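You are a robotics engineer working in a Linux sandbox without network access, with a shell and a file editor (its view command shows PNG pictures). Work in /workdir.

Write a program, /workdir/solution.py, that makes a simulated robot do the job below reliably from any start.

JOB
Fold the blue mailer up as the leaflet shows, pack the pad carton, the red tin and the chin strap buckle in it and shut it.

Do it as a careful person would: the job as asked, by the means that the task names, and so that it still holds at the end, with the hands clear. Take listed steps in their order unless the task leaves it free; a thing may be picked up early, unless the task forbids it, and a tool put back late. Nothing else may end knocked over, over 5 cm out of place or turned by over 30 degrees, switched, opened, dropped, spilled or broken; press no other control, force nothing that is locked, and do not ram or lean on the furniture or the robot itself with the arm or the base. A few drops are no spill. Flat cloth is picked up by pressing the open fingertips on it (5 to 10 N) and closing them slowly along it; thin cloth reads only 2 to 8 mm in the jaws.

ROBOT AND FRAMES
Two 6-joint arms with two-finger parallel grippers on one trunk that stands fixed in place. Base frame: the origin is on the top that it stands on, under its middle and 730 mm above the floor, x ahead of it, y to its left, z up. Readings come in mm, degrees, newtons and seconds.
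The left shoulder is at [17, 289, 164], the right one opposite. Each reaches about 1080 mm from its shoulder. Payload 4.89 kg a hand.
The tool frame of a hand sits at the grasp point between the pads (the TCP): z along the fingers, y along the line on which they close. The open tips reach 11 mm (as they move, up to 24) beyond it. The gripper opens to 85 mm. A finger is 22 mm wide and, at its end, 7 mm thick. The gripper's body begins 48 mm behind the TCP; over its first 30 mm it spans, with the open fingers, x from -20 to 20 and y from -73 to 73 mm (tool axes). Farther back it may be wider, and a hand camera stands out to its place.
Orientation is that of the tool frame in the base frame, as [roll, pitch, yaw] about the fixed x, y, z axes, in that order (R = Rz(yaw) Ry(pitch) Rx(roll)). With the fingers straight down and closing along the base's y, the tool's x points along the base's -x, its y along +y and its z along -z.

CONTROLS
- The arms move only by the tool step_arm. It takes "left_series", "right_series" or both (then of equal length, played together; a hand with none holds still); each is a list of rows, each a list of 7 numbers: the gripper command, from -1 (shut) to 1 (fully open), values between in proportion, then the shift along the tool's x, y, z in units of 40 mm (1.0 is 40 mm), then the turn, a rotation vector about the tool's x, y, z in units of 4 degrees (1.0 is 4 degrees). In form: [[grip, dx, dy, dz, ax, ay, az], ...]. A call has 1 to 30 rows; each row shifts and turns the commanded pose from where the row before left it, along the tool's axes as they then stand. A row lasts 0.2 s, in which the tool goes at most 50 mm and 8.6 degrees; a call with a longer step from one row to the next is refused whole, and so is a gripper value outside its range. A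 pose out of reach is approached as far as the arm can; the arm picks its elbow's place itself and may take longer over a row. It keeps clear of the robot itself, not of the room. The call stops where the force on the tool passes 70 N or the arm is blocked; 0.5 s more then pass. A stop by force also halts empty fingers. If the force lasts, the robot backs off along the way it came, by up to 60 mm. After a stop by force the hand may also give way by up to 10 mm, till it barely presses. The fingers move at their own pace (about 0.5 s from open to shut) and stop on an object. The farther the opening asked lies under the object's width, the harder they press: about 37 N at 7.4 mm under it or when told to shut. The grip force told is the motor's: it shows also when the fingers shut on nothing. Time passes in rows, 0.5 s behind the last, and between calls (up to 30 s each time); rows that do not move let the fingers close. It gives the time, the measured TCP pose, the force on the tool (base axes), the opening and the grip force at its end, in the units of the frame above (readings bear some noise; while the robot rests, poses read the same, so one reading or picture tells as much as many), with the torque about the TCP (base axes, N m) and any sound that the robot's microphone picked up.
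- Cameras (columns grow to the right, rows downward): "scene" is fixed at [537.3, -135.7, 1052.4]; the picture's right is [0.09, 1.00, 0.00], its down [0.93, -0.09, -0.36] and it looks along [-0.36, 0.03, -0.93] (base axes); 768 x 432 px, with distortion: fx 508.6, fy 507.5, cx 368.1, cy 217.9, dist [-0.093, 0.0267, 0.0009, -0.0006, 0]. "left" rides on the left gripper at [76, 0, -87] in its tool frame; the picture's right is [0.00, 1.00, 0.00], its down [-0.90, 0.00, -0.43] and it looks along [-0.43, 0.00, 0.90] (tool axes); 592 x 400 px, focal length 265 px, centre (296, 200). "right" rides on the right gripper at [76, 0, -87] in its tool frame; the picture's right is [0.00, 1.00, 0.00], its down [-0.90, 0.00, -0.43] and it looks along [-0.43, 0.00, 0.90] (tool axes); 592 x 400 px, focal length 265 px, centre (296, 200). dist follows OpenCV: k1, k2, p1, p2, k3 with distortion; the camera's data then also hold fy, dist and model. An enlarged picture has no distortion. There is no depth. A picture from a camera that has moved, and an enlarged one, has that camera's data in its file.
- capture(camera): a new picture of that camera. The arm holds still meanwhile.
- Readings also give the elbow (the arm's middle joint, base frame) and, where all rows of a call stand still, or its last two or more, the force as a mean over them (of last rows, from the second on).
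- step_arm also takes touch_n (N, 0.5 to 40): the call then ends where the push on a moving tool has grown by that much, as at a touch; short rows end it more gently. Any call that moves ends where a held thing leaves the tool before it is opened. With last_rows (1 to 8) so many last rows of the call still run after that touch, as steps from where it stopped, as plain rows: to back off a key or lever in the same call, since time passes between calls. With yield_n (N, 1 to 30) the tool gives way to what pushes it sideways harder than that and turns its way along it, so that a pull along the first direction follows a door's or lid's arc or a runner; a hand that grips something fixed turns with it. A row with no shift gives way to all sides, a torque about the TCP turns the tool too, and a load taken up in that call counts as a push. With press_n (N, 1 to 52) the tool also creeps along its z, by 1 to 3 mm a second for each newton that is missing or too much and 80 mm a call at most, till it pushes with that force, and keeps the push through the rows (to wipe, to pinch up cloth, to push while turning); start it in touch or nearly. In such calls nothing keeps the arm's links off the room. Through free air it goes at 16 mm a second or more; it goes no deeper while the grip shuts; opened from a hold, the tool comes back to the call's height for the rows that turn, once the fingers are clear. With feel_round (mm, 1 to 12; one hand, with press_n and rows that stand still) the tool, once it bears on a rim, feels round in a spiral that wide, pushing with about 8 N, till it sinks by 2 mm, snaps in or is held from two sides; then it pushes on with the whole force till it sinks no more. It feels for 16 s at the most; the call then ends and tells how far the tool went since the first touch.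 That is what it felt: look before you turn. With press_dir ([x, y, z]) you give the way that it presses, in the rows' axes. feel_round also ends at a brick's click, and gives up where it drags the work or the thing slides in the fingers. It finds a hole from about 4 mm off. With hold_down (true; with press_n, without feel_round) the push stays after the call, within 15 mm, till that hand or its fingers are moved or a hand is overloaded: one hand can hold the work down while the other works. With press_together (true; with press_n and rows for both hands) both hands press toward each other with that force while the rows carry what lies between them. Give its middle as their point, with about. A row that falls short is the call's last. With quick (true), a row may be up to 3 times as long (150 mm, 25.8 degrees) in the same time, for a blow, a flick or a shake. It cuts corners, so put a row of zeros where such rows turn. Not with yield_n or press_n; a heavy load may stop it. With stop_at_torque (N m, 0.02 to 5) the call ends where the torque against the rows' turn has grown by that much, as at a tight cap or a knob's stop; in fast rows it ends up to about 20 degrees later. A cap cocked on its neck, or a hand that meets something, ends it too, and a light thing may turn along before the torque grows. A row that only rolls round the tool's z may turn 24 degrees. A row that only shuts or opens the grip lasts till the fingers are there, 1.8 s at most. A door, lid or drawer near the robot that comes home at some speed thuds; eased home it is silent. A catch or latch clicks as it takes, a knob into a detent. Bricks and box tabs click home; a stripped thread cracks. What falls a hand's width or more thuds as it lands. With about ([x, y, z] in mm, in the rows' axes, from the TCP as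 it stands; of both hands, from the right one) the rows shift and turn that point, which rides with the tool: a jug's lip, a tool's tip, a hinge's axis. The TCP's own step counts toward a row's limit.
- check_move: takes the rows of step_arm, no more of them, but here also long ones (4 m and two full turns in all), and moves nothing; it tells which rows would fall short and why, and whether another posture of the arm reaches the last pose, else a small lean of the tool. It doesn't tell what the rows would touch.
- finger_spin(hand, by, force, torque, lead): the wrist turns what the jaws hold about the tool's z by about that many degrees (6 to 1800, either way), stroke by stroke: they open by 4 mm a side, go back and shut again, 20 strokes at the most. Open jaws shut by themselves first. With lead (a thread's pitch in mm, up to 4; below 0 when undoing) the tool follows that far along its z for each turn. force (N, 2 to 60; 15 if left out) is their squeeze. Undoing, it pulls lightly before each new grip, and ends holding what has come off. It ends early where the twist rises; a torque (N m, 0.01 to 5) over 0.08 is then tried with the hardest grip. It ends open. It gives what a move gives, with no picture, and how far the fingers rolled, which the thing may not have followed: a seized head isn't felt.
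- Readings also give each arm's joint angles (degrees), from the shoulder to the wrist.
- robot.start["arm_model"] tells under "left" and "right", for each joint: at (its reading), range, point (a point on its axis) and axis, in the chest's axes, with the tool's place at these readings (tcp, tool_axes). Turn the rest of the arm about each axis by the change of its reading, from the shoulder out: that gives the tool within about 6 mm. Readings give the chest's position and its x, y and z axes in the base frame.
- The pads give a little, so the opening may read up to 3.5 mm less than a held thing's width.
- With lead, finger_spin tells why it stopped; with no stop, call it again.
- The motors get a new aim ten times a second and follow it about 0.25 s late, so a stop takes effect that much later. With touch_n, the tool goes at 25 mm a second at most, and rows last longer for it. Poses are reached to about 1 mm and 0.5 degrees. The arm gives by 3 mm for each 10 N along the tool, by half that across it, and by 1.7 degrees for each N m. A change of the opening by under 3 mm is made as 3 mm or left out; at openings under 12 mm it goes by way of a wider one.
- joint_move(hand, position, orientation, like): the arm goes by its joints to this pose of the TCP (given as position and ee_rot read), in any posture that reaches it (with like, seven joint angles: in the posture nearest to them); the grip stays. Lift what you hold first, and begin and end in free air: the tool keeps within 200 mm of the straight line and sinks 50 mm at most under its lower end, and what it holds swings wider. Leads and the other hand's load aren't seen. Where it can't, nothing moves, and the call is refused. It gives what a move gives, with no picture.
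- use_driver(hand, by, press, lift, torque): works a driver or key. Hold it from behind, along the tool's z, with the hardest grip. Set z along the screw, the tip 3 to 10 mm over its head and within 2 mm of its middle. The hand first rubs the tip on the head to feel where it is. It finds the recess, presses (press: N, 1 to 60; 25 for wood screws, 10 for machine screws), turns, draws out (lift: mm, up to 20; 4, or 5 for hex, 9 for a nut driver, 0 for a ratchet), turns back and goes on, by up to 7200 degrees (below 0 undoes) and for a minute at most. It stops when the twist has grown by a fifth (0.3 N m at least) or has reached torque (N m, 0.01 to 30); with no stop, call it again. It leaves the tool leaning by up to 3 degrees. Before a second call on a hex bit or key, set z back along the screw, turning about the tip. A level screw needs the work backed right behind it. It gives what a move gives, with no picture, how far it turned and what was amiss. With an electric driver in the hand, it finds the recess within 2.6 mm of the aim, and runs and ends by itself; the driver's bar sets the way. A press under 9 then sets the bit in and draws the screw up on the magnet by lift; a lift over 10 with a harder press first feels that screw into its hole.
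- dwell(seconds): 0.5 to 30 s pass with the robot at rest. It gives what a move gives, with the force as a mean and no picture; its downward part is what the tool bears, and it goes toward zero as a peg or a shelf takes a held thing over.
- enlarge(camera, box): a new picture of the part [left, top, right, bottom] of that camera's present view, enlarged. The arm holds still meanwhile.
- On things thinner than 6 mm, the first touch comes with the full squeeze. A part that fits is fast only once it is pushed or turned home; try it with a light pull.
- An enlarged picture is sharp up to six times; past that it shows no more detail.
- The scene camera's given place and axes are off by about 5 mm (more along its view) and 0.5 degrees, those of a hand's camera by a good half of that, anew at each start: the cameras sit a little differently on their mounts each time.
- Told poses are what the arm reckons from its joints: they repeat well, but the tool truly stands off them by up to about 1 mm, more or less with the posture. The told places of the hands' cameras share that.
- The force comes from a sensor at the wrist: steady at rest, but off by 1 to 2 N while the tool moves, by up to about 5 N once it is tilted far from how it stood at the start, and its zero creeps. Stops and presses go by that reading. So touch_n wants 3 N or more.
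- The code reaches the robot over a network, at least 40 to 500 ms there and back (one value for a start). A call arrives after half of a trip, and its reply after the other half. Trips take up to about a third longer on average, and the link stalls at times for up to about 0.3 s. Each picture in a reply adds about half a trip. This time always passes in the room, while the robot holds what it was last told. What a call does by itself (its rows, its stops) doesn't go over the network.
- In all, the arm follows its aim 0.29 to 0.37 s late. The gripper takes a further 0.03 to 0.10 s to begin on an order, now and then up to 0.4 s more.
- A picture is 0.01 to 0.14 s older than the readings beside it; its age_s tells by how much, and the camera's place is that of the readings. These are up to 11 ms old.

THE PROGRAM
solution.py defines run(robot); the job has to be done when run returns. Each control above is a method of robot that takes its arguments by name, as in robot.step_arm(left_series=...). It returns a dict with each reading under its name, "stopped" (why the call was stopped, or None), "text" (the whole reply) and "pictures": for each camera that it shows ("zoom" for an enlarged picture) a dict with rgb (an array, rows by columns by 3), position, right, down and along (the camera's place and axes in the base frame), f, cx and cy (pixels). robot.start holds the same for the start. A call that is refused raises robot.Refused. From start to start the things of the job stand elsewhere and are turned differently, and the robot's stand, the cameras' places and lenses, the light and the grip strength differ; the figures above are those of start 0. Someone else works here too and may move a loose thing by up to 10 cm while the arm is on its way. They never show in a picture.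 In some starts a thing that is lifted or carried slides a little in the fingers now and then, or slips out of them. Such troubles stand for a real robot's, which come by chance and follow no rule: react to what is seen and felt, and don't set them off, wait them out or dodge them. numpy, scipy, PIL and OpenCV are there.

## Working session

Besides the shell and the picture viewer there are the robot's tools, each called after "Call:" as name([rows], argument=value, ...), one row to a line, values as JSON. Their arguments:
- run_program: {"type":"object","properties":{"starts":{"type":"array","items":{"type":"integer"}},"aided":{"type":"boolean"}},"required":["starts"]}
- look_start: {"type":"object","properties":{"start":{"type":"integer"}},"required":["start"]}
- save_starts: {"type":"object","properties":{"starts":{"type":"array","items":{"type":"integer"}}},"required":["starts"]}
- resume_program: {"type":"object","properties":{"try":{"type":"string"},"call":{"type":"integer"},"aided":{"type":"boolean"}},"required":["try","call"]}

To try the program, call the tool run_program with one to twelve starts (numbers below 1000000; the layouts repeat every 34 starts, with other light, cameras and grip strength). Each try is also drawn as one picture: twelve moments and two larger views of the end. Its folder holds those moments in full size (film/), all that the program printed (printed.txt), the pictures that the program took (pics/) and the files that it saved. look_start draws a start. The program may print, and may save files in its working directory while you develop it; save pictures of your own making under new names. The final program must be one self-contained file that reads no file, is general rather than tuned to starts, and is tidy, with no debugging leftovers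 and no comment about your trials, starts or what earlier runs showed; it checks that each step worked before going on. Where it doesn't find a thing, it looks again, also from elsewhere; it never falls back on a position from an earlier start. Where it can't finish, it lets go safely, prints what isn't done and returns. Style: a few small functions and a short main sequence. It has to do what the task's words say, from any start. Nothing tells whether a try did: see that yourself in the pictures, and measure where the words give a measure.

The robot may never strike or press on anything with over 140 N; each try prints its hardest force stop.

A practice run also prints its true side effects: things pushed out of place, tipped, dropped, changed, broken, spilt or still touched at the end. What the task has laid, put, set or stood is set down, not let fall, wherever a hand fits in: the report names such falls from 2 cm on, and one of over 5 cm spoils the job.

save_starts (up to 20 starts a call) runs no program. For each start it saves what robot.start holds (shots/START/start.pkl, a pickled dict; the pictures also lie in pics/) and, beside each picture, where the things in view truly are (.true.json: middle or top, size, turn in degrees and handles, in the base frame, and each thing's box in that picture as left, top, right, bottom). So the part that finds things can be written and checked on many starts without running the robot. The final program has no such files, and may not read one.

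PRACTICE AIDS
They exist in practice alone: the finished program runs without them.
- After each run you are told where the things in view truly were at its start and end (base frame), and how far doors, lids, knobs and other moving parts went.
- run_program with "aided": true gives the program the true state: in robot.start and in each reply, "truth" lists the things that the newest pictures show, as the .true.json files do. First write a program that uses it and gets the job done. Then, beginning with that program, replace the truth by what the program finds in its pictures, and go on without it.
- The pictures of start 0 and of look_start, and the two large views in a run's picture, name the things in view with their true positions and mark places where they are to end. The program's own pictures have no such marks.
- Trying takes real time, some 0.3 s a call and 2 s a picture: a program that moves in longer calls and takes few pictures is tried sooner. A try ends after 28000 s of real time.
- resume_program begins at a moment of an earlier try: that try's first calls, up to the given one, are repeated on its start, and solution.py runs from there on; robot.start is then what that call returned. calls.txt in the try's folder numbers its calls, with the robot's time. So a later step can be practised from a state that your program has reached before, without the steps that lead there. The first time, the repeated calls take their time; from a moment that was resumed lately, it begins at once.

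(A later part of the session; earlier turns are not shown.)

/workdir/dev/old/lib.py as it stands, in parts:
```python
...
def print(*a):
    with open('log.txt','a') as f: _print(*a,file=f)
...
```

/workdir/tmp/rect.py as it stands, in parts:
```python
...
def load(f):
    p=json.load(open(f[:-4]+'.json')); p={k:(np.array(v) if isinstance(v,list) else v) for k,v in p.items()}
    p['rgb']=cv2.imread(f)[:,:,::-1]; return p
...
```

```bash
cd /workdir; ls; ls dev dev/old tmp | head -100; cat dev/base.py
```

```text
__pycache__
dev
pics
runs
shots
solution.py
start0
tmp
dev:
b.sh
base.py
dbg.py
dry.py
e5.py
e6.py
e7.py
fold.py
kin.py
lid.py
old
p.sh
sweep.py
tile.py

dev/old:
e1.py
e2.py
e3.py
e4.py
fold_018.py
fold_040.py
lib.py
lid_040.py

tmp:
a.png
b.png
edge.py
geo.py
gl.py
k.py
log.txt
m0.png
m1.png
m2.png
mont.py
rect.py
s1.py
top.py
import re

import numpy as np
import cv2
from scipy.spatial.transform import Rotation

A = np.array
X, Y, Z = np.eye(3)
HANDS = ('left', 'right')
DOWN = np.diag([-1., 1., -1.])


class Failed(Exception):
    """A step did not work."""


def unit(v):
    return A(v, float) / np.linalg.norm(v)


def rot(axis, deg):
    return Rotation.from_rotvec(unit(axis) * np.radians(deg)).as_matrix()


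def cos(deg):
    return np.cos(np.radians(deg))


def sin(deg):
    return np.sin(np.radians(deg))


def tool(z, x):
    """Tool axes with the fingers along z and the camera towards x."""
    z = unit(z)
    x = unit(x - z * np.dot(x, z))
    return np.column_stack([x, np.cross(z, x), z])


def lean(towards, deg, camera):
    """Fingers down, camera as given, then the hand tilted to one side."""
    return rot(np.cross(Z, towards), deg) @ tool(-Z, camera)


def tip_length(gap):
    """How far the fingertips reach beyond the TCP at this opening."""
    return np.sqrt(57.5 ** 2 - (gap / 2 - 5.7) ** 2) - 33


def other(hand):
    return HANDS[hand == 'left']


def split(hand, R):
    """Tilt vector and spin of the tool, the spin within the wrist's range."""
    axis = np.cross(-Z, R[:, 2])
    tilt = axis / max(np.linalg.norm(axis), 1e-9) * np.arccos(np.clip(-R[2, 2], -1, 1))
    x = Rotation.from_rotvec(-tilt).apply(R[:, 0])
    middle = np.radians(-40 if hand == 'left' else 40)
    spin = (np.arctan2(-x[1], -x[0]) - middle + np.pi) % (2 * np.pi) - np.pi + middle
    return A([tilt[0], tilt[1], spin])


def join(angles):
    return (Rotation.from_rotvec([*angles[:2], 0]) * Rotation.from_rotvec([0, 0, angles[2]])).as_matrix() @ DOWN


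class Arms:
    """Moves the hands along waypoints (fingertip position, axes, opening)."""

    def __init__(self, robot):
        self.robot = robot
        self.now = robot.start
        self.gap = {h: float(np.clip(self.now[h + '_finger_gap'], 0, 85)) for h in HANDS}
        self.aim = {h: self.tcp(h) for h in HANDS}
        self.pressed = set()

    def tcp(self, hand):
        R = Rotation.from_euler('xyz', self.now[hand + '_ee_rot'], degrees=True).as_matrix()
        return A(self.now[hand + '_position'], float), R

    def tip(self, hand):
        p, R = self.tcp(hand)
        return p + R[:, 2] * tip_length(self.now[hand + '_finger_gap'])

    def force(self, hand):
        return A(self.now[hand + '_contact_force'], float)

    def here(self, hand, shift=(0, 0, 0), gap=None):
        """The waypoint last aimed at, shifted or with another opening."""
        p, R = self.aim[hand]
        return p + R[:, 2] * tip_length(self.gap[hand]) + shift, R, self.gap[hand] if gap is None else gap

    def path(self, hand, way, mm, deg):
        """The waypoints cut into steps, as TCP poses with their openings."""
        p, R = self.aim[hand]
        steps = []
        for tip, R1, gap in way:
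            tip0, a0, a1 = p + R[:, 2] * tip_length(gap), split(hand, R), split(hand, R1)
            turn = np.degrees(np.linalg.norm(a1 - a0))
            n = int(max(np.linalg.norm(tip - tip0) / mm, turn / deg) - 1e-3) + 1
            for t in np.arange(1, n + 1) / n:
                R = join(a0 + (a1 - a0) * t)
                p = tip0 + (tip - tip0) * t - R[:, 2] * tip_length(gap)
                steps.append((p, R, gap))
        return steps

    def rows(self, hand, steps):
        rows = []
        for q, Q, gap in steps:
            p, R = self.aim[hand]
            turn = Rotation.from_matrix(R.T @ Q).as_rotvec(degrees=True)
            rows.append([float(v) for v in (gap / 42.5 - 1, *R.T @ (q - p) / 40, *turn / 4)])
            self.aim[hand], self.gap[hand] = (q, Q), gap
        return rows

    def sync(self, *hands):
        self.aim.update({h: self.tcp(h) for h in hands})

    def move(self, ways, mm=42, deg=7.5, **options):
        """Plays the ways of one or both hands; a stop that was not asked for fails."""
        paths = {h: self.path(h, way, mm, deg) for h, way in ways.items()}
        n = max(map(len, paths.values()))
        for i in range(0, n, 30):
            series = {h + '_series': self.rows(h, (path + path[-1:] * n)[i:min(i + 30, n)]) for h, path in paths.items()}
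            self.now = self.robot.step_arm(**series, **options)
            stopped = self.now['stopped'] or ('out of reach' in self.now['text'] and 'a pose is out of reach')
            if stopped or 'press_n' in options:
                self.sync(*ways)
            if stopped and 'left the tool' in stopped:
                row = i + int(re.search(r'row (\d+)', stopped).group(1)) - 1
                rest = {h: [(p + R[:, 2] * tip_length(gap), R, gap) for p, R, gap in path[row:] or path[-1:]]
                        for h, path in paths.items()}
                return self.move(rest, mm, deg, **options)
            if stopped and 'as was asked' in stopped:
                return True
            if stopped:
                raise Failed(stopped)
        return False

    def go(self, hand, *way, **options):
        return self.move({hand: way}, **options)

    def press(self, hand, direction, newtons, *way, **options):
        along = self.aim[hand][1].T @ unit(direction)
        self.pressed.add(hand)
        return self.go(hand, *way, press_n=newtons, press_dir=along.tolist(), **options)

    def wait(self, seconds):
        self.now = self.robot.dwell(seconds=seconds)
```

```bash
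cd /workdir; cat dev/fold.py; cat dev/lid.py; cat dev/dbg.py; cat dev/b.sh dev/p.sh; cat dev/e6.py; cat dev/e7.py
```

```text
class Box:
    """The mailer's frame: x along the front wall, y towards the lid."""

    def __init__(self, centre, yaw):
        self.place(centre, yaw)

    def place(self, centre, yaw):
        self.c, self.yaw, self.R = A([centre[0], centre[1], 0.]), yaw, rot(Z, yaw)

    def at(self, tip, R, gap=0):
        return self.c + self.R @ A(tip, float), self.R @ R, gap

    def hand(self, side):
        return HANDS[int(side * self.R[1, 0] < 0)]


def wall(end, angle):
    """Foot, direction upwards and inner normal of the front (-1) or back (1) wall."""
    return A([0, end * 56.5, 1.5]), end * Y * cos(angle) + Z * sin(angle), Z * cos(angle) - end * Y * sin(angle)


def against(point, push, R):
    """The place of shut fingertips that push on a point of a panel."""
    return point - push * (np.abs(push @ R[:, :2]) @ [11, 7.5]), R


def above(point, height):
    return A([point[0][0], point[0][1], height]), *point[1:]


def leave(arms, hand, *shifts):
    """Takes a pressing hand off its work, into free air."""
    arms.go(hand, *[arms.here(hand, shift) for shift in shifts], mm=20)
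    arms.sync(hand)
    arms.pressed.discard(hand)


def travel(arms, height, **goals):
    """Up, across and down to 15 mm short of each goal, the rest slowly."""
    for hand in arms.pressed & set(goals):
        leave(arms, hand, 30 * Z)
    ways = {h: [above(arms.here(h), max(height, arms.here(h)[0][2])), above(goal, max(height, goal[0][2])), above(goal, goal[0][2] + 15)]
            for h, goal in goals.items()}
    arms.move(ways)
    arms.sync(*goals)
    arms.move({h: [goal] for h, goal in goals.items()}, mm=6)


def hold(arms, box, hand, x, y, R, height=100, newtons=35):
    travel(arms, height, **{hand: box.at([x, y, 8], R)})
    arms.press(hand, -Z, newtons, *[arms.here(hand)] * 5, hold_down=True)


def hold_side(arms, box, side):
    hold(arms, box, box.hand(side), side * 190, 0, lean(side * X + 1.5 * Y, 24 if side > 0 else 20, side * X), newtons=45)


def hold_base(arms, box, side):
    hold(arms, box, box.hand(side), side * 45, -8, lean(side * X, 15, side * X), newtons=46)


def stand_off(arms, box, side):
    hand = box.hand(side)
    if hand in arms.pressed:
        leave(arms, hand, 30 * Z)
    arms.go(hand, above(arms.here(hand), 130), (box.c + ([0, 250, 170] if hand == 'left' else [130, -240, 170]), DOWN, 0))


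def pry(arms, box, hand, point, push, arm, newtons, R):
    """Lifts a flat panel by a fingertip pushed against its cut edge; arm leads from the crease to it."""
    start = A(point) - push * 11
    travel(arms, 100, **{hand: box.at(start - push * 8 + 3.5 * Z, R)})
    arms.go(hand, arms.here(hand, -7 * Z), mm=.7, touch_n=4)
    arms.go(hand, arms.here(hand, .4 * Z), arms.here(hand, .4 * Z + box.R @ push * 4), mm=4)
    arms.press(hand, box.R @ push, newtons, *[arms.here(hand)] * 7)
    show(arms,box,'edge')
    turn = lambda a: box.R @ rot(np.cross(arm, Z), a)
    for a in range(0, 75, 15):
        way = [arms.here(hand, (turn(b) - turn(a)) @ arm) for b in range(a + 3, a + 16, 3)]
        arms.press(hand, turn(a + 5) @ push, newtons, *way)
    show(arms,box,'pry')


def sweep(box, hinge, flat, up, reach, R):
    """The fingertips' waypoint on a panel's outer face, by its angle and a distance from it."""
    def at(angle, off=0):
        out, push = flat * cos(angle) + up * sin(angle), up * cos(angle) - flat * sin(angle)
        return box.at(*against(hinge + reach * out - (1.5 + off) * push, push, R(angle)))
    return at


def overfold(arms, box, hand, at, first, top, last):
    """Folds a panel well past its place, so that it springs back to it."""
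    arms.go(hand, *[at(a) for a in np.linspace(first, top, int((top - first) / 8))], mm=15)
    arms.wait(5)
    show(arms,box,'top')
    arms.go(hand, *[at(a) for a in np.linspace(top, last, int((top - last) / 10))], mm=15)
    show(arms,box,'back')


def raise_front(arms, box, side):
    hand = box.hand(side)
    hold(arms, box, other(hand), -side * 35, 15, lean(.4 * Y - side * X, 18, -side * X), newtons=48)
    pry(arms, box, hand, [side * 27, -119, 0], Y, -62.5 * Y, 14, tool(-Z, Y))
    leave(arms, hand, box.R @ [0, -20, 8], box.R @ [0, -55, -5])
    hold(arms, box, other(hand), -side * 65, 38, lean(.3 * Y - side * X, 15, -side * X), height=30)
    R = tool(-wall(-1, 55)[1], Y)
    at = sweep(box, A([side * 40, -56.5, 1.5]), -Y, Z, 48, lambda angle: R)
    arms.go(hand, box.at([side * 40, -135, 20], R))
    overfold(arms, box, hand, at, 40, 155, 65)
    arms.go(hand, box.at([side * 40, -115, 60], R))


def slide(arms, box, hand, centre, to):
    side = 1 if hand == box.hand(1) else -1
    foot, up, inward = wall(-1, 85)
    grasp = lambda r, gap: box.at(foot + side * 30 * X + r * up, tool(-up, side * X), gap)
    travel(arms, 110, **{hand: grasp(85, 40)})
    arms.go(hand, grasp(30, 40), mm=20)
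    arms.go(hand, grasp(30, 0), grasp(30, 0), grasp(30, 0))
    show(arms,box,'gripped')
    way = [grasp(30, 0)]
    yaws = np.linspace(box.yaw, to, 2 + int(abs(to - box.yaw) / 20))
    for yaw in yaws:
        box.place(centre, yaw)
        way.append(grasp(30, 0))
    arms.go(hand, *way, mm=25, deg=6)
    show(arms,box,'turned')
    arms.go(hand, grasp(30, 30), grasp(30, 30), grasp(30, 30), grasp(110, 30))


def raise_back(arms, box):
    hand = box.hand(1)
    def at(angle, x, back=0):
        foot, up, inward = wall(1, angle)
        R = tool(-wall(1, min(angle - 47, 50))[1] - .55 * X, X)
        reach = np.interp(angle, [0, 50], [62, 45])
        return box.at(*against(foot + x * X + reach * up - (1.5 + back) * inward, inward, R))
    arms.go(hand, above(arms.here(hand), 130), box.at([220, 120, 130], tool(-Z, X)))
    hold(arms, box, other(hand), -50, -22, lean(-X, 15, -X))
    arms.go(hand, box.at([260, 170, -20], tool(-wall(1, -10)[1] - .55 * X, X)), at(0, 200, 45), at(0, 40, 45), at(0, 40, 15))
    show(arms,box,'under')
    arms.go(hand, *[at(a, 40 - a / 2.5) for a in range(0, 91, 15)], mm=10)
    arms.wait(2)
    show(arms,box,'back 90')
    arms.go(hand, *[at(a, 5) for a in (70, 50, 30)], at(30, -40), mm=12)
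    show(arms,box,'back off')
    hold_side(arms, box, -1)
    overfold(arms, box, hand, lambda a: at(a, -40), 45, 160, 65)
    arms.go(hand, at(65, -40, 40), at(90, 220, 70))
    show(arms,box,'back off')


def fold_ears(arms, box, side):
    hand = box.hand(side)
    hold_base(arms, box, -side)
    for end in (-1, 1):
        foot, up, inward = wall(end, 85)
        def R(angle):
            out = side * X if end < 0 else rot(-side * Z, np.clip(angle, 0, 90)) @ X * side
            return tool(-Z - side * X * .18 - out * (0 if end < 0 else np.interp(angle, [15, 80], [.45, .2])), out)
        at = sweep(box, foot + side * 90 * X + 36 * up, side * X, inward, 38, R)
        clear = lambda point, mm: (point[0] - point[1][:, 2] * mm, *point[1:])
        travel(arms, 100, **{hand: clear(at(-15, 12), 60)})
        arms.go(hand, at(-15, 12))
        overfold(arms, box, hand, at, -15, 152, 70)
        arms.go(hand, clear(at(70), 60))
        show(arms,box,'ear off')


def nudge_walls(arms, box, side):
    """Brings the front and back walls to the inner end of their creases' play."""
    hand = box.hand(side)
    R = tool(-Z, side * X)
    for end, x, reach, height in ((1, 128, 128, 185),):
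        at = sweep(box, A([side * x, end * 56.5, 1.5]), end * Y, Z, reach, lambda angle: R)
        start = at(90, 5 + reach * .5)
        travel(arms, height, **{hand: start})
        arms.go(hand, at(87), at(87), mm=12)
        show(arms,box,'nudge')
        arms.go(hand, at(90, 30), above(at(90, 30), height))
        show(arms,box,'nudged')


def take_front(arms, box, side, angle):
    """Grips the front wall from one side; gives the grip's place and axes."""
    hand = box.hand(side)
    foot, up, inward = wall(-1, angle)
    axis = unit(up + side * X * .45)
    point, R = foot + side * 28 * X + 34 * up, tool(-axis, side * X)
    travel(arms, 100, **{hand: box.at(point + 50 * axis, R, 30)})
    arms.go(hand, box.at(point, R, 30), mm=20)
    arms.go(hand, box.at(point, R, 0), box.at(point, R, 0))
    show(arms,box,'gripped')
    return point, R


def let_go(arms, hand):
    arms.sync(hand)
    arms.pressed.discard(hand)
    arms.go(hand, *[arms.here(hand, gap=25)] * 3, arms.here(hand, -60 * arms.aim[hand][1][:, 2], 25), mm=20)


def tilt_side(arms, box, side):
    """Takes the front wall and tips the box over, so that the table creases an outer side wall."""
    hand = box.hand(-side)
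    point, R = take_front(arms, box, -side, 86 if side < 0 else 88)
    hinge = A([side * 93.3, 0, 1.5])
    def at(angle):
        turn = rot(Y, side * angle)
        return box.at(hinge + turn @ (point - hinge) + [-side * angle, 0, min(angle / 3, 3)], turn @ R)
    arms.go(hand, *[at(a) for a in np.linspace(5, 62, 12)], mm=15, deg=5); show(arms,box,'tilt')
    arms.wait(3)
    arms.go(hand, *[at(a) for a in (55, 45, 35, 25, 15, 9, 5, 2, 0)], mm=15, deg=5); show(arms,box,'level')
    arms.press(hand, -Z, 15, *[arms.here(hand)] * 5, hold_down=True); show(arms,box,'held')


def raise_side(arms, box, side):
    """Stands the side flap up and creases it along the top of the wall."""
    hand = box.hand(side)
    def at(x, z, tilt=14):
        R = lean(side * X, tilt, -side * X)
        return box.at(A([side * x, 0, z]) - R[:, 0] * 11, R)
    travel(arms, 130, **{hand: at(228, 35, 8)})
    arms.go(hand, *[at(*p) for p in ((203, 45), (182, 77), (155, 98), (123, 111), (96, 112), (97, 82), (78, 79), (62, 75), (55, 69))], mm=12)
    show(arms,box,'raised')
    arms.go(hand, at(100, 100, 8), at(180, 100, 0))


def roll_side(arms, box, side):
    """Rolls the inner wall over the ears with one finger while the other backs the outer wall."""
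    hand = box.hand(side)
    S=lambda t: show(arms,box,t+f" f{arms.now[hand+'_finger_force']:.0f}",hand[0])
    def at(x, z, tilt=0, gap=45):
        R = lean(side * X, tilt, -Y)
        return box.at(A([side * x, 0, z]) - R[:, 1] * np.sign(R[0, 1]) * side * gap / 2, R, gap)
    arms.go(hand, at(230, 80)); S('out')
    arms.go(hand, at(192, 72, 12), at(150, 58, 22), at(125, 55, 22), at(97, 55, 22), mm=12); S('in')
    arms.go(hand, at(96, 52), at(96, 28), mm=4, deg=3); S('down')
    arms.go(hand, *[at(95.5, 28, 0, gap) for gap in (35, 35, 25, 25, 17, 17, 10, 10)]); S('pinch')
    arms.go(hand, arms.here(hand, gap=0)); S('shut')
    arms.press(hand, -Z, 42, *[arms.here(hand)] * 8); S('drag')
    let_go(arms, hand); S('off')


def press_ridge(arms, box, side):
    hand = box.hand(side)
    R = tool(-Z, -Y)
    arms.go(hand, box.at([side * 89, 0, 90], R), box.at([side * 89, 0, 90], R))
    arms.go(hand, box.at([side * 89, 0, 72], R), mm=6)
    arms.press(hand, -Z, 18, *[arms.here(hand)] * 10); show(arms,box,'ridge')
    leave(arms, hand, 30 * Z); show(arms,box,'off')

PT, PW = 18, 30


def lid_point(lid, tuck=0, reach=0, off=0):
    """A point of the tuck, by the lid's angle from upright, the tuck's own and the way along and off it."""
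    way = lambda angle: Z * cos(angle) - Y * sin(angle)
    return A([0, 58.3, 63.8]) + 110.8 * way(lid) + reach * way(lid + tuck) + off * way(lid + tuck - 90)


def fold_tuck(arms, box, side):
    """Takes the tuck by its end and turns it over."""
    hand = box.hand(side)
    def at(angle, gap=0, back=0):
        R = rot(X, angle - 2) @ tool(-side * X * cos(PT) - Z * sin(PT), Z)
        return box.at(lid_point(-2, angle, 21) + side * 52 * X - back * R[:, 2], R, gap)
    travel(arms, 240, **{hand: at(0, 30, 70)})
    arms.go(hand, at(0, 30), mm=20)
    arms.go(hand, at(0), at(0)); show(arms,box,'tuck gripped')
    arms.go(hand, *[at(a) for a in range(10, 121, 10)], deg=5); show(arms,box,'tuck top')
    arms.wait(3)
    arms.go(hand, *[at(a) for a in range(110, 69, -10)], deg=5); show(arms,box,'tuck back')
    arms.go(hand, at(70, 25), at(70, 25), at(70, 25), at(70, 25, 110), mm=20); show(arms,box,'tuck off')


def fold_wing(arms, box, side):
    """Sweeps a wing round with one finger and squeezes it against the lid, which the other backs."""
    hand = box.hand(side)
    R = tool(-side * X * cos(PW) - Z * sin(PW), Z)
    def at(out, ahead, gap=50):
        """The waypoint by the leading finger's pad, measured from the wing's crease."""
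        return box.at(A([side * (82.4 + out), 60.5 - ahead + gap / 2, 120]) - 11 * R[:, 0], R, gap)
    arc = lambda a: at(40 * cos(a) + 1.5 * sin(a), 40 * sin(a) - 7.5 * (a < 90) - 1.5 * cos(a))
    travel(arms, 250, **{hand: at(36, -22)}); show(arms,box,'wing start')
    for a in (0,30,60,85,110,125):
        arms.go(hand, *([arc(a-15)] if a else []), arc(a), mm=6); show(arms,box,f'wing {a}')
    arms.go(hand, at(-42, 33, 38), mm=6); show(arms,box,'wing')
    arms.go(hand, *[at(-42, 19, 20.5)] * 3); show(arms,box,'wing top')
    arms.wait(4); show(arms,box,'wing top')
    arms.go(hand, at(-42, 33, 38), at(-42, 33, 38), arc(125), arc(110), at(15, 40), above(at(20, 40), 200), mm=12); show(arms,box,'wing off')


def hold_ridge(arms, box, side):
    hand = box.hand(side)
    travel(arms, 130, **{hand: box.at([side * 98, -15, 70], lean(side * X, 18, side * X))})
    arms.press(hand, -Z, 35, *[arms.here(hand)] * 5, hold_down=True); show(arms,box,'ridge held')


def shut_lid(arms, box, side):
    """One finger pushes the lid down while the other leads the tuck in behind the front wall."""
    hand = box.hand(side)
    def at(lid, tuck, behind, clear=0, lift=0):
        rear, front = lid_point(lid, 0, -behind, 1.5), lid_point(lid, tuck, 28, 1.5)
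        R = tool(np.cross(X, front - rear), side * X)
        return box.at((rear + front) / 2 + side * 15 * X - lift * R[:, 2], R, np.linalg.norm(front - rear) + clear)
    travel(arms, 240, **{hand: at(-2, 67, 12, 14, 25)})
    arms.go(hand, at(-2, 67, 12, 14, 3), mm=6); show(arms,box,'over')
    for p in ((5, 70, 12), (15, 72, 14), (30, 80, 18), (42, 92, 22), (52, 106, 26), (58, 114, 28), (64, 112, 26), (69, 107, 23), (73, 101, 20)):
        arms.go(hand, at(*p), mm=6, deg=4); show(arms,box,f'shut {p}')
    snap(arms,box)
    R = tool(-Z, side * X)
    top = lambda a, gap: box.at(lid_point(a, 0, -20, 1.5) + side * 15 * X - gap / 2 * Y, R, gap)
    arms.go(hand, top(73, 50), top(80, 50), top(87, 50), mm=5, deg=4); show(arms,box,'down')
    arms.go(hand, above(top(87, 50), 110)); show(arms,box,'off')
    arms.go(hand, box.at([side * 15, -42, 110], R), box.at([side * 15, -42, 110], R), box.at([side * 15, -42, 76], R), mm=10)
    for n in (6,12):
        arms.press(hand, -Z, n, *[arms.here(hand)] * 10); show(arms,box,'pressed')
    leave(arms, hand, 15 * Z, 70 * Z); show(arms,box,'off')


def turn_box(arms, box, hand, grip, centre, yaw):
    way = []
    start = box.c[:2], box.yaw
    for t in np.linspace(0, 1, 2 + int(abs(yaw - box.yaw) / 15)):
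        box.place(start[0] + t * (centre - start[0]), start[1] + t * (yaw - start[1]))
        way.append(box.at(*grip))
    arms.go(hand, *way, mm=20, deg=5)
    arms.press(hand, -Z, 8, *[arms.here(hand)] * 5, hold_down=True); show(arms,box,'turned')

# ---------------- development helpers
import time
np.set_printoptions(suppress=True,precision=1,linewidth=200)
def log(*a):
    with open('log.txt','a') as f: print(*a,file=f)
def fm(v): return '['+' '.join(f'{x:.1f}' for x in v)+']'
def short(n):
    n=n[12:]
    for a,b in(('left ','l'),('right ','r'),('front ear','FE'),('back ear','BE'),('outer wall','O'),('wall top','T'),('inner wall','I'),('lid wing','W'),('front wall','F'),('back wall','B')): n=n.replace(a,b)
    return n
class Spy:
    def __init__(s,robot):
        s.r=robot; s.start=robot.start; s.Refused=robot.Refused; s.T={}; s.n=0; s.note(robot.start); s.t0=time.time()
    def note(s,r):
        s.last=r.get('truth') or []
        for t in s.last: s.T[t['name']]=t
    def __getattr__(s,k):
        def f(**kw):
            r=getattr(s.r,k)(**kw); s.n+=1; s.note(r)
            if r.get('stopped') and 'as was asked' not in r['stopped']: log('  STOP',s.n,r['stopped'][:140])
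            if r.get('heard'): log('  HEARD',s.n,r['heard'])
            for l in r['text'].split('\n'):
                if k!='check_move' and l.split(':')[0].strip() not in r and not l.startswith('stopped') and k not in('capture','enlarge') or 'sound' in l or 'out of reach' in l: log('  NOTE',s.n,l[:200])
            return r
        return f
    def parts(s):
        o=[];m=''
        for t in s.last:
            if t['name']=='blue mailer': m=f"M{fm(t['centre'])} {t['yaw']} tilt {t['tilt']}"
            elif t['name'].startswith('blue') and 'now' in t and abs(t['now'])>.6: o.append(f"{short(t['name'])}={t['now']:.0f}")
        return m+' '+' '.join(sorted(o))
def show(arms,box,tag,hs='lr'):
    log(f"#{arms.robot.n} {tag} t={arms.now['t']:.0f}",*[f"{h[0]}{fm(box.R.T@(arms.tip(h)-box.c))} F{fm(box.R.T@arms.force(h))} g{arms.now[h+'_finger_gap']:.1f}" for h in HANDS if h[0] in hs],'|',arms.robot.parts())
def snap(arms,box,cam='scene',P=(0,20,50),w=260):
    rb=arms.robot
    if cam=='scene':
        if not hasattr(box,'cam'): box.cam=rb.start.get('pictures',{}).get('scene') or rb.capture(camera='scene')['pictures']['scene']
        p=box.cam; d=box.c+box.R@A(P,float)-p['position']; z=d@p['along']
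        u,v=p['cx']+p['f']*(d@p['right'])/z,p['cy']+p['f']*(d@p['down'])/z
        hh=w*432/768; l=int(max(0,min(768-w,u-w/2))); t=int(max(0,min(432-hh,v-hh/2)))
        rb.enlarge(camera='scene',box=[l,t,int(l+w),int(t+hh)])
    else: rb.capture(camera=cam)
    log(f'#{rb.n} snap',rb.parts())
def true_frame(arms,box):
    rb=arms.robot
    if not any(t['name']=='blue mailer' for t in rb.last): rb.capture(camera='scene')
    m=rb.T['blue mailer']; box.c=A([*m['centre'][:2],0.]); yaw=m['yaw']
    if abs((yaw-box.yaw+180)%360-180)>90: yaw+=180
    box.place(box.c,yaw)
#!/bin/bash
cd /workdir/dev; cat base.py fold.py lid.py dbg.py $1.py > /workdir/solution.py; python3 -m py_compile /workdir/solution.py
#!/bin/bash
d=${2:-$(ls -dt /workdir/runs/*/ | head -1)}; cat $(find $d -name log.txt) | sed -E 's/ (l|r)[ITOW]=-?1\b//g; s/ tilt 0//; s/ g0\.0//g; s/\.0( |\])/\1/g; s/ (l|r)(BE|FE|O)=(89|90)//g; s/ (l|r)(I|T)=(8[6-9]|9[0-4])//g' | cut -c1-${1:-220}; basename $d; date
EDGE=350
def run(robot):
    robot=Spy(robot); arms=Arms(robot); box=Box((0,0),90); true_frame(arms,box)
    raise_front(arms,box,-1)
    stand_off(arms,box,1); true_frame(arms,box)
    slide(arms,box,'right',(EDGE-80,-60),-72); true_frame(arms,box)
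    raise_back(arms,box); true_frame(arms,box)
    fold_ears(arms,box,1)
    stand_off(arms,box,-1); true_frame(arms,box)
    fold_ears(arms,box,-1)
    for side in (-1,1):
        stand_off(arms,box,side); true_frame(arms,box)
        tilt_side(arms,box,side)
        if side<0: nudge_walls(arms,box,-1)
        true_frame(arms,box)
        raise_side(arms,box,side)
        roll_side(arms,box,side)
        press_ridge(arms,box,side)
        let_go(arms,box.hand(-side))
    log('real',time.time()-robot.t0)
def run(robot):
    robot=Spy(robot); arms=Arms(robot); box=Box((260,-62),-90)
    arms.gap={'left':0,'right':0}; arms.pressed={'left'}
    shut_lid(arms,box,1)
    stand_off(arms,box,-1); stand_off(arms,box,1); arms.wait(5)
    snap(arms,box)
```

```bash
cd /workdir; cat dev/dry.py; cat dev/kin.py; cat dev/sweep.py; cat tmp/s1.py; cat tmp/rect.py; cat tmp/top.py; cat dev/tile.py
```

```text
"""kinematic dry run: python3 dev/dry.py start [start...]"""
import sys,pickle,json,os,importlib,traceback,numpy as np
sys.path[:0]=['/workdir','/workdir/dev']; os.chdir('/workdir/tmp')
from kin import *
from scipy.spatial.transform import Rotation as Rot
E=float(os.environ.get('EDGE',350))
LIM=A([[-170,170],[-95,112],[2,164],[-66,273],[-170,170],[-175,175]])
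class Fake:
    class Refused(Exception): pass
    def __init__(s,n):
        s.start=pickle.load(open(f'/workdir/shots/{n}/start.pkl','rb')); s.start['truth']=json.load(open(f'/workdir/shots/{n}/pics/000_scene.true.json'))['things']
        s.P={h:(A(s.start[h+'_position'],float),Rot.from_euler('xyz',s.start[h+'_ee_rot'],degrees=True).as_matrix()) for h in('left','right')}
        s.g={h:85 for h in s.P}; s.t=0; s.n=0; s.bad={}; s.q={}
        x=380; s.vice=[(A([x-85,428,216.]),A([x+85,428,216.]),10),(A([x,420,216.]),A([x,500,216.]),20),(A([x-50,510,240.]),A([x+50,510,240.]),35),(A([x-110,500,150.]),A([x+400,500,150.]),25)]
        s.vice=[(a+[E-350,dy,0],b+[E-350,dy,0],r) for a,b,r in s.vice for dy in(0,-50)]
    def reply(s):
        r={'t':s.t,'stopped':None,'text':'','pictures':s.start['pictures']}; s.n+=1
        for h,(p,R) in s.P.items(): r.update({h+'_position':p,h+'_ee_rot':Rot.from_matrix(R).as_euler('xyz',degrees=True),h+'_finger_gap':s.g[h],h+'_contact_force':[0,0,0],h+'_finger_force':0})
        return r
    def warn(s,k,v):
        st=[f for f in traceback.extract_stack() if f.filename.endswith('solution.py') and f.name not in('f','move','go','press')]
        key=('>'.join(f'{f.name}:{f.lineno}' for f in st[:3]),k)
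        s.bad[key]=min(v,s.bad.get(key,1e9))
    def check(s):
        C={}
        for h,(p,R) in s.P.items():
            o=ik(h,p,R)
            if o is None: s.warn(h+' unreachable',-1); continue
            q,c=o; m=np.minimum(q-LIM[:,0],LIM[:,1]-q); m[4]=min(m[4],q[4]-12,168-q[4])
            if h in s.q and abs(q-s.q[h]).max()>40: s.warn(h+' jump',-abs(q-s.q[h]).max())
            s.q[h]=q
            if m.min()<5: s.warn(f'{h} q{m.argmin()+1}',m.min())
            hc=handcaps(p,R); C[h]=c+hc
            d=clear(c[:3],c[5:]+hc)
            if d[0]<35: s.warn(f'{h} self {d[1:]}',d[0])
            d=clear(C[h][2:],s.vice)
            if d[0]<25: s.warn(f'{h} vice {d[1:]}',d[0])
            bx=min(min(a[0],b[0])-r for a,b,r in C[h])
            if bx<E-640: s.warn(f'{h} back',bx-(E-700))
            d=clear(C[h][2:],POLE)
            if d[0]<25: s.warn(f'{h} pole {d[1:]}',d[0])
        if len(C)==2:
            d=clear(C['left'][2:],C['right'][2:])
            if d[0]<25: s.warn(f'arms {d[1:]}',d[0])
    def step_arm(s,left_series=None,right_series=None,**kw):
        S={h:v for h,v in(('left',left_series),('right',right_series)) if v}; n=max(map(len,S.values())); assert n<=30
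        for i in range(n):
            for h,rows in S.items():
                r=A(rows[i]); p,R=s.P[h]
                if np.linalg.norm(r[1:4])*40>50 or np.linalg.norm(r[4:])*4>8.6: s.warn('row too long',-1)
                s.P[h]=p+R@r[1:4]*40,R@Rot.from_rotvec(r[4:]*4,degrees=True).as_matrix(); s.g[h]=(r[0]+1)*42.5
            if i%2==0 or i==n-1: s.check()
        s.t+=n*.2+.8; return s.reply()
    def dwell(s,seconds): s.t+=seconds+.3; return s.reply()
    def capture(s,**k): return s.reply()
    enlarge=capture
if __name__=='__main__':
    import solution as S
    S.EDGE=E
    tf=S.true_frame if not os.environ.get("NOTF") else (lambda a,b:0)
    def true_frame(arms,box):
        if not hasattr(box,'seen'): tf(arms,box)
        box.seen=1
    S.true_frame=true_frame
    for n in map(int,sys.argv[1:]):
        f=Fake(n); S.run(f); print('start',n,'t',round(f.t),'calls',f.n)
        B={}
        for (w,k),v in f.bad.items():
            if v<B.get(k,(1e9,))[0]: B[k]=(v,w)
        for k,(v,w) in B.items(): print('  ',k,round(v),w)
import numpy as np
A=np.array
def ik(hand,p,R,flip=False):
    """points of the arm (base frame) and its joint angles for a TCP pose, None if out of reach"""
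    s=1 if hand=='right' else -1
    b=A([60.,-420*s,164.]); w=p-R[:,2]*242; d=w-b; r=np.hypot(d[0],d[1])
    if r<135: return None
    az=np.arctan2(d[1],d[0])-s*np.arcsin(134/r)
    e=A([np.cos(az),np.sin(az),0]); n=s*A([-np.sin(az),np.cos(az),0]); up=A([0,0,1.])
    k=np.cross(n,R[:,2])*(-s); 
    if np.linalg.norm(k)<1e-6: return None
    k=k/np.linalg.norm(k)*(-1 if flip else 1)
    w1=w-100*k; x,z=(w1-b)@e,w1[2]-164; D=np.hypot(x,z)
    c=(D*D-425**2-392.2**2)/(2*425*392.2)
    if abs(c)>1: return None
    q3=np.arccos(c); q2=np.arctan2(x,z)-np.arctan2(392.2*np.sin(q3),425+392.2*c)
    el=b+425*(np.sin(q2)*e+np.cos(q2)*up)
    q4=np.degrees(q2+q3+np.arctan2(k@up,k@e)); q4=(q4+80)%360-80
    q5=np.degrees(np.arccos(np.clip(R[:,2]@n,-1,1)))*(-1 if flip else 1)
    q6=np.degrees(np.arctan2(R[:,1]@k,-R[:,0]@k))*s
    q=A([np.degrees(az)*s,np.degrees(q2),np.degrees(q3),q4,q5,q6])
    caps=[(b-[0,0,150],b+[0,0,10],66),(b,b+150*n,62),(b+138*n,el+138*n,52),(el+150*n,el+5*n,62),(el+7*n,w1-127*n,44),
          (w1-162*n,w1-70*n,42),(w1-20*k,w1+40*k,42),(w-20*R[:,2],p-R[:,2]*105,42)]
    return q,caps
def segdist(a,b,c,d):
    t=np.linspace(0,1,12)[:,None]; P=a+(b-a)*t; v=d-c
    u=np.clip((P-c)@v/(v@v),0,1)[:,None]; return np.linalg.norm(P-c-u*v,axis=1).min()
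def handcaps(p,R):
    L=lambda *x:p+R@A(x,float)
    return [(L(0,-48,-68),L(0,48,-68),20),(L(0,0,-50),L(0,0,10),16),(L(40,0,-120),L(78,0,-92),18),(L(-48,0,-130),L(-48,0,-110),20)]
POLE=[(A([0,0,0.]),A([0,0,60.]),55),(A([0,0,0.]),A([0,0,1000.]),22)]
def clear(c1,c2):
    return min((segdist(a,b,c,d)-r-s,i,j) for i,(a,b,r) in enumerate(c1) for j,(c,d,s) in enumerate(c2))
if __name__=='__main__':
    from scipy.spatial.transform import Rotation as Rot
    np.set_printoptions(suppress=True,precision=1)
    for h,p,e,q in [('left',[287.8,118.2,171.1],[-150,.1,174.2],[10.7,-25.5,141.5,118.9,60.1,5.6]),('right',[424.4,-20.1,170.4],[150,.1,173.9],[21.2,2.4,124.3,141.6,63.7,30.7]),('left',[548.7,116.8,269.4],[180,0,180],[18.3,10,90.5,100.5,90,18.3])]:
        print(ik(h,A(p),Rot.from_euler('xyz',e,degrees=True).as_matrix())[0],q)
import sys,itertools,os
sys.path[:0]=['/workdir/dev']
from dry import *
import solution as S
S.show=S.snap=S.log=lambda *a,**k:0
LIMIT={'self':20,'arms':15,'vice':10,'pole':20,'back':20}
def trial(fn,start=0):
    f=Fake(start); a=S.Arms(f)
    for h,y in(('left',200),('right',-300)): a.go(h,(A([380,y,250.]),S.DOWN,0))
    f.bad={}; fn(a); B={}
    for (w,k),v in f.bad.items():
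        lim=next((l for n,l in LIMIT.items() if n in k),3)
        if v<lim:
            k=k.split(' (')[0]
            if v<B.get(k,(1e9,))[0]: B[k]=(v,w.split('>')[0].split(':')[0],k)
    return ' '.join(f'{k}={v:.0f}@{w};' for k,(v,w,_) in B.items())
import sys; sys.path.insert(0,'/workdir/dev')
from sweep import *
def fn(a):
    b=S.Box((260,-62),-90); S.hold_ridge(a,b,-1); S.shut_lid(a,b,1)
print(trial(fn))
import numpy as np, cv2, json,sys
def load(f):
    p=json.load(open(f[:-4]+'.json')); p={k:(np.array(v) if isinstance(v,list) else v) for k,v in p.items()}
    p['rgb']=cv2.imread(f)[:,:,::-1]; return p
def proj(p,P):
    d=P-p['position']; z=d@p['along']; x=d@p['right']/z; y=d@p['down']/z
    if 'dist' in p:
        k1,k2,p1,p2,k3=p['dist']; r=x*x+y*y; s=1+k1*r+k2*r*r+k3*r**3
        x,y=x*s+2*p1*x*y+p2*(r+2*x*x), y*s+p1*(r+2*y*y)+2*p2*x*y
    return p['cx']+p['f']*x,p['cy']+p.get('fy',p['f'])*y
def rect(p,c,yaw,xr,yr,s,z=3):
    a=np.radians(yaw); X,Y=np.meshgrid(np.arange(xr[0],xr[1],1/s),np.arange(yr[1],yr[0],-1/s))
    P=np.stack([c[0]+X*np.cos(a)-Y*np.sin(a),c[1]+X*np.sin(a)+Y*np.cos(a),X*0+z],-1)
    u,v=proj(p,P)
    return cv2.remap(np.ascontiguousarray(p['rgb']),u.astype('f4'),v.astype('f4'),cv2.INTER_CUBIC)
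if __name__=='__main__':
    p=load('runs/004_start28/pics/006_zoom.png')
    im=rect(p,(302,55),84,(-250,250),(-150,310),3)[:,:,::-1].copy()
    for x in range(-250,251,50):
        cv2.line(im,((x+250)*3,0),((x+250)*3,15),(0,0,255),1); cv2.putText(im,str(x),((x+250)*3,30),0,.5,(0,0,255))
    for y in range(-150,311,50):
        cv2.line(im,(0,(310-y)*3),(15,(310-y)*3),(0,0,255),1); cv2.putText(im,str(y),(20,(310-y)*3),0,.5,(0,0,255))
    cv2.imwrite('tmp/a.png',im)
import sys; sys.path.insert(0,'tmp')
from rect import *
ims=[]
for n in map(int,sys.argv[1:]):
    p=load(f'shots/{n}/pics/000_scene.png')
    im=rect(p,(0,0),90,(-750,750),(-450,500),.42,0)[:,:,::-1].copy()
    for x in range(-400,500,100):
        r=int((500+x)*.42); cv2.line(im,(0,r),(25,r),(0,0,255),1); cv2.putText(im,str(x),(27,r+4),0,.4,(0,0,255))
    cv2.putText(im,str(n),(560,20),0,.7,(0,0,255),2); ims.append(im)
while len(ims)%3: ims.append(ims[0]*0)
cv2.imwrite('tmp/a.png',np.vstack([np.hstack(ims[i:i+3]) for i in range(0,len(ims),3)]))
import cv2,glob,numpy as np,sys,os
# tile.py run [first last cols width]
run=sys.argv[1]
if run=='last': run=sorted(glob.glob('/workdir/runs/*'),key=os.path.getmtime)[-1]
elif not run.startswith('/'): run=sorted(glob.glob(f'/workdir/runs/{run}*'))[0]
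f=[x for x in sorted(glob.glob(run+'/pics/*.png')) if not os.path.basename(x).startswith('000')]
a=int(sys.argv[2]) if len(sys.argv)>2 else 0; b=int(sys.argv[3]) if len(sys.argv)>3 else 99
cols=int(sys.argv[4]) if len(sys.argv)>4 else 3; w=int(sys.argv[5]) if len(sys.argv)>5 else 600
n=len(f); f=f[a:b]; h=int(w*.62); ims=[]
for x in f:
    im=cv2.imread(x); s=min(w/im.shape[1],h/im.shape[0]); im=cv2.resize(im,None,fx=s,fy=s,interpolation=cv2.INTER_AREA if s<1 else cv2.INTER_CUBIC)
    o=np.zeros((h,w,3),np.uint8); o[:im.shape[0],:im.shape[1]]=im[:h,:w]; cv2.putText(o,os.path.basename(x)[:-4],(3,16),0,.55,(0,0,255),2); ims.append(o)
while len(ims)%cols: ims.append(np.zeros((h,w,3),np.uint8))
cv2.imwrite('/workdir/tmp/a.png',np.vstack([np.hstack(ims[i:i+cols]) for i in range(0,len(ims),cols)])); print(run,n)
```

```bash
cd /workdir; ls shots/0 shots/0/pics; python3 -c "
import json
d=json.load(open('shots/0/pics/000_scene.true.json'))
for t in d: print(t)
" | cut -c1-400; ls runs | tail -5
```

```text
shots/0:
pics
start.pkl

shots/0/pics:
000_left.json
000_left.png
000_left.true.json
000_right.json
000_right.png
000_right.true.json
000_scene.json
000_scene.png
000_scene.true.json
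time_s
things
036_start0
037_start0
038_start0
039_start0
040_start0
```

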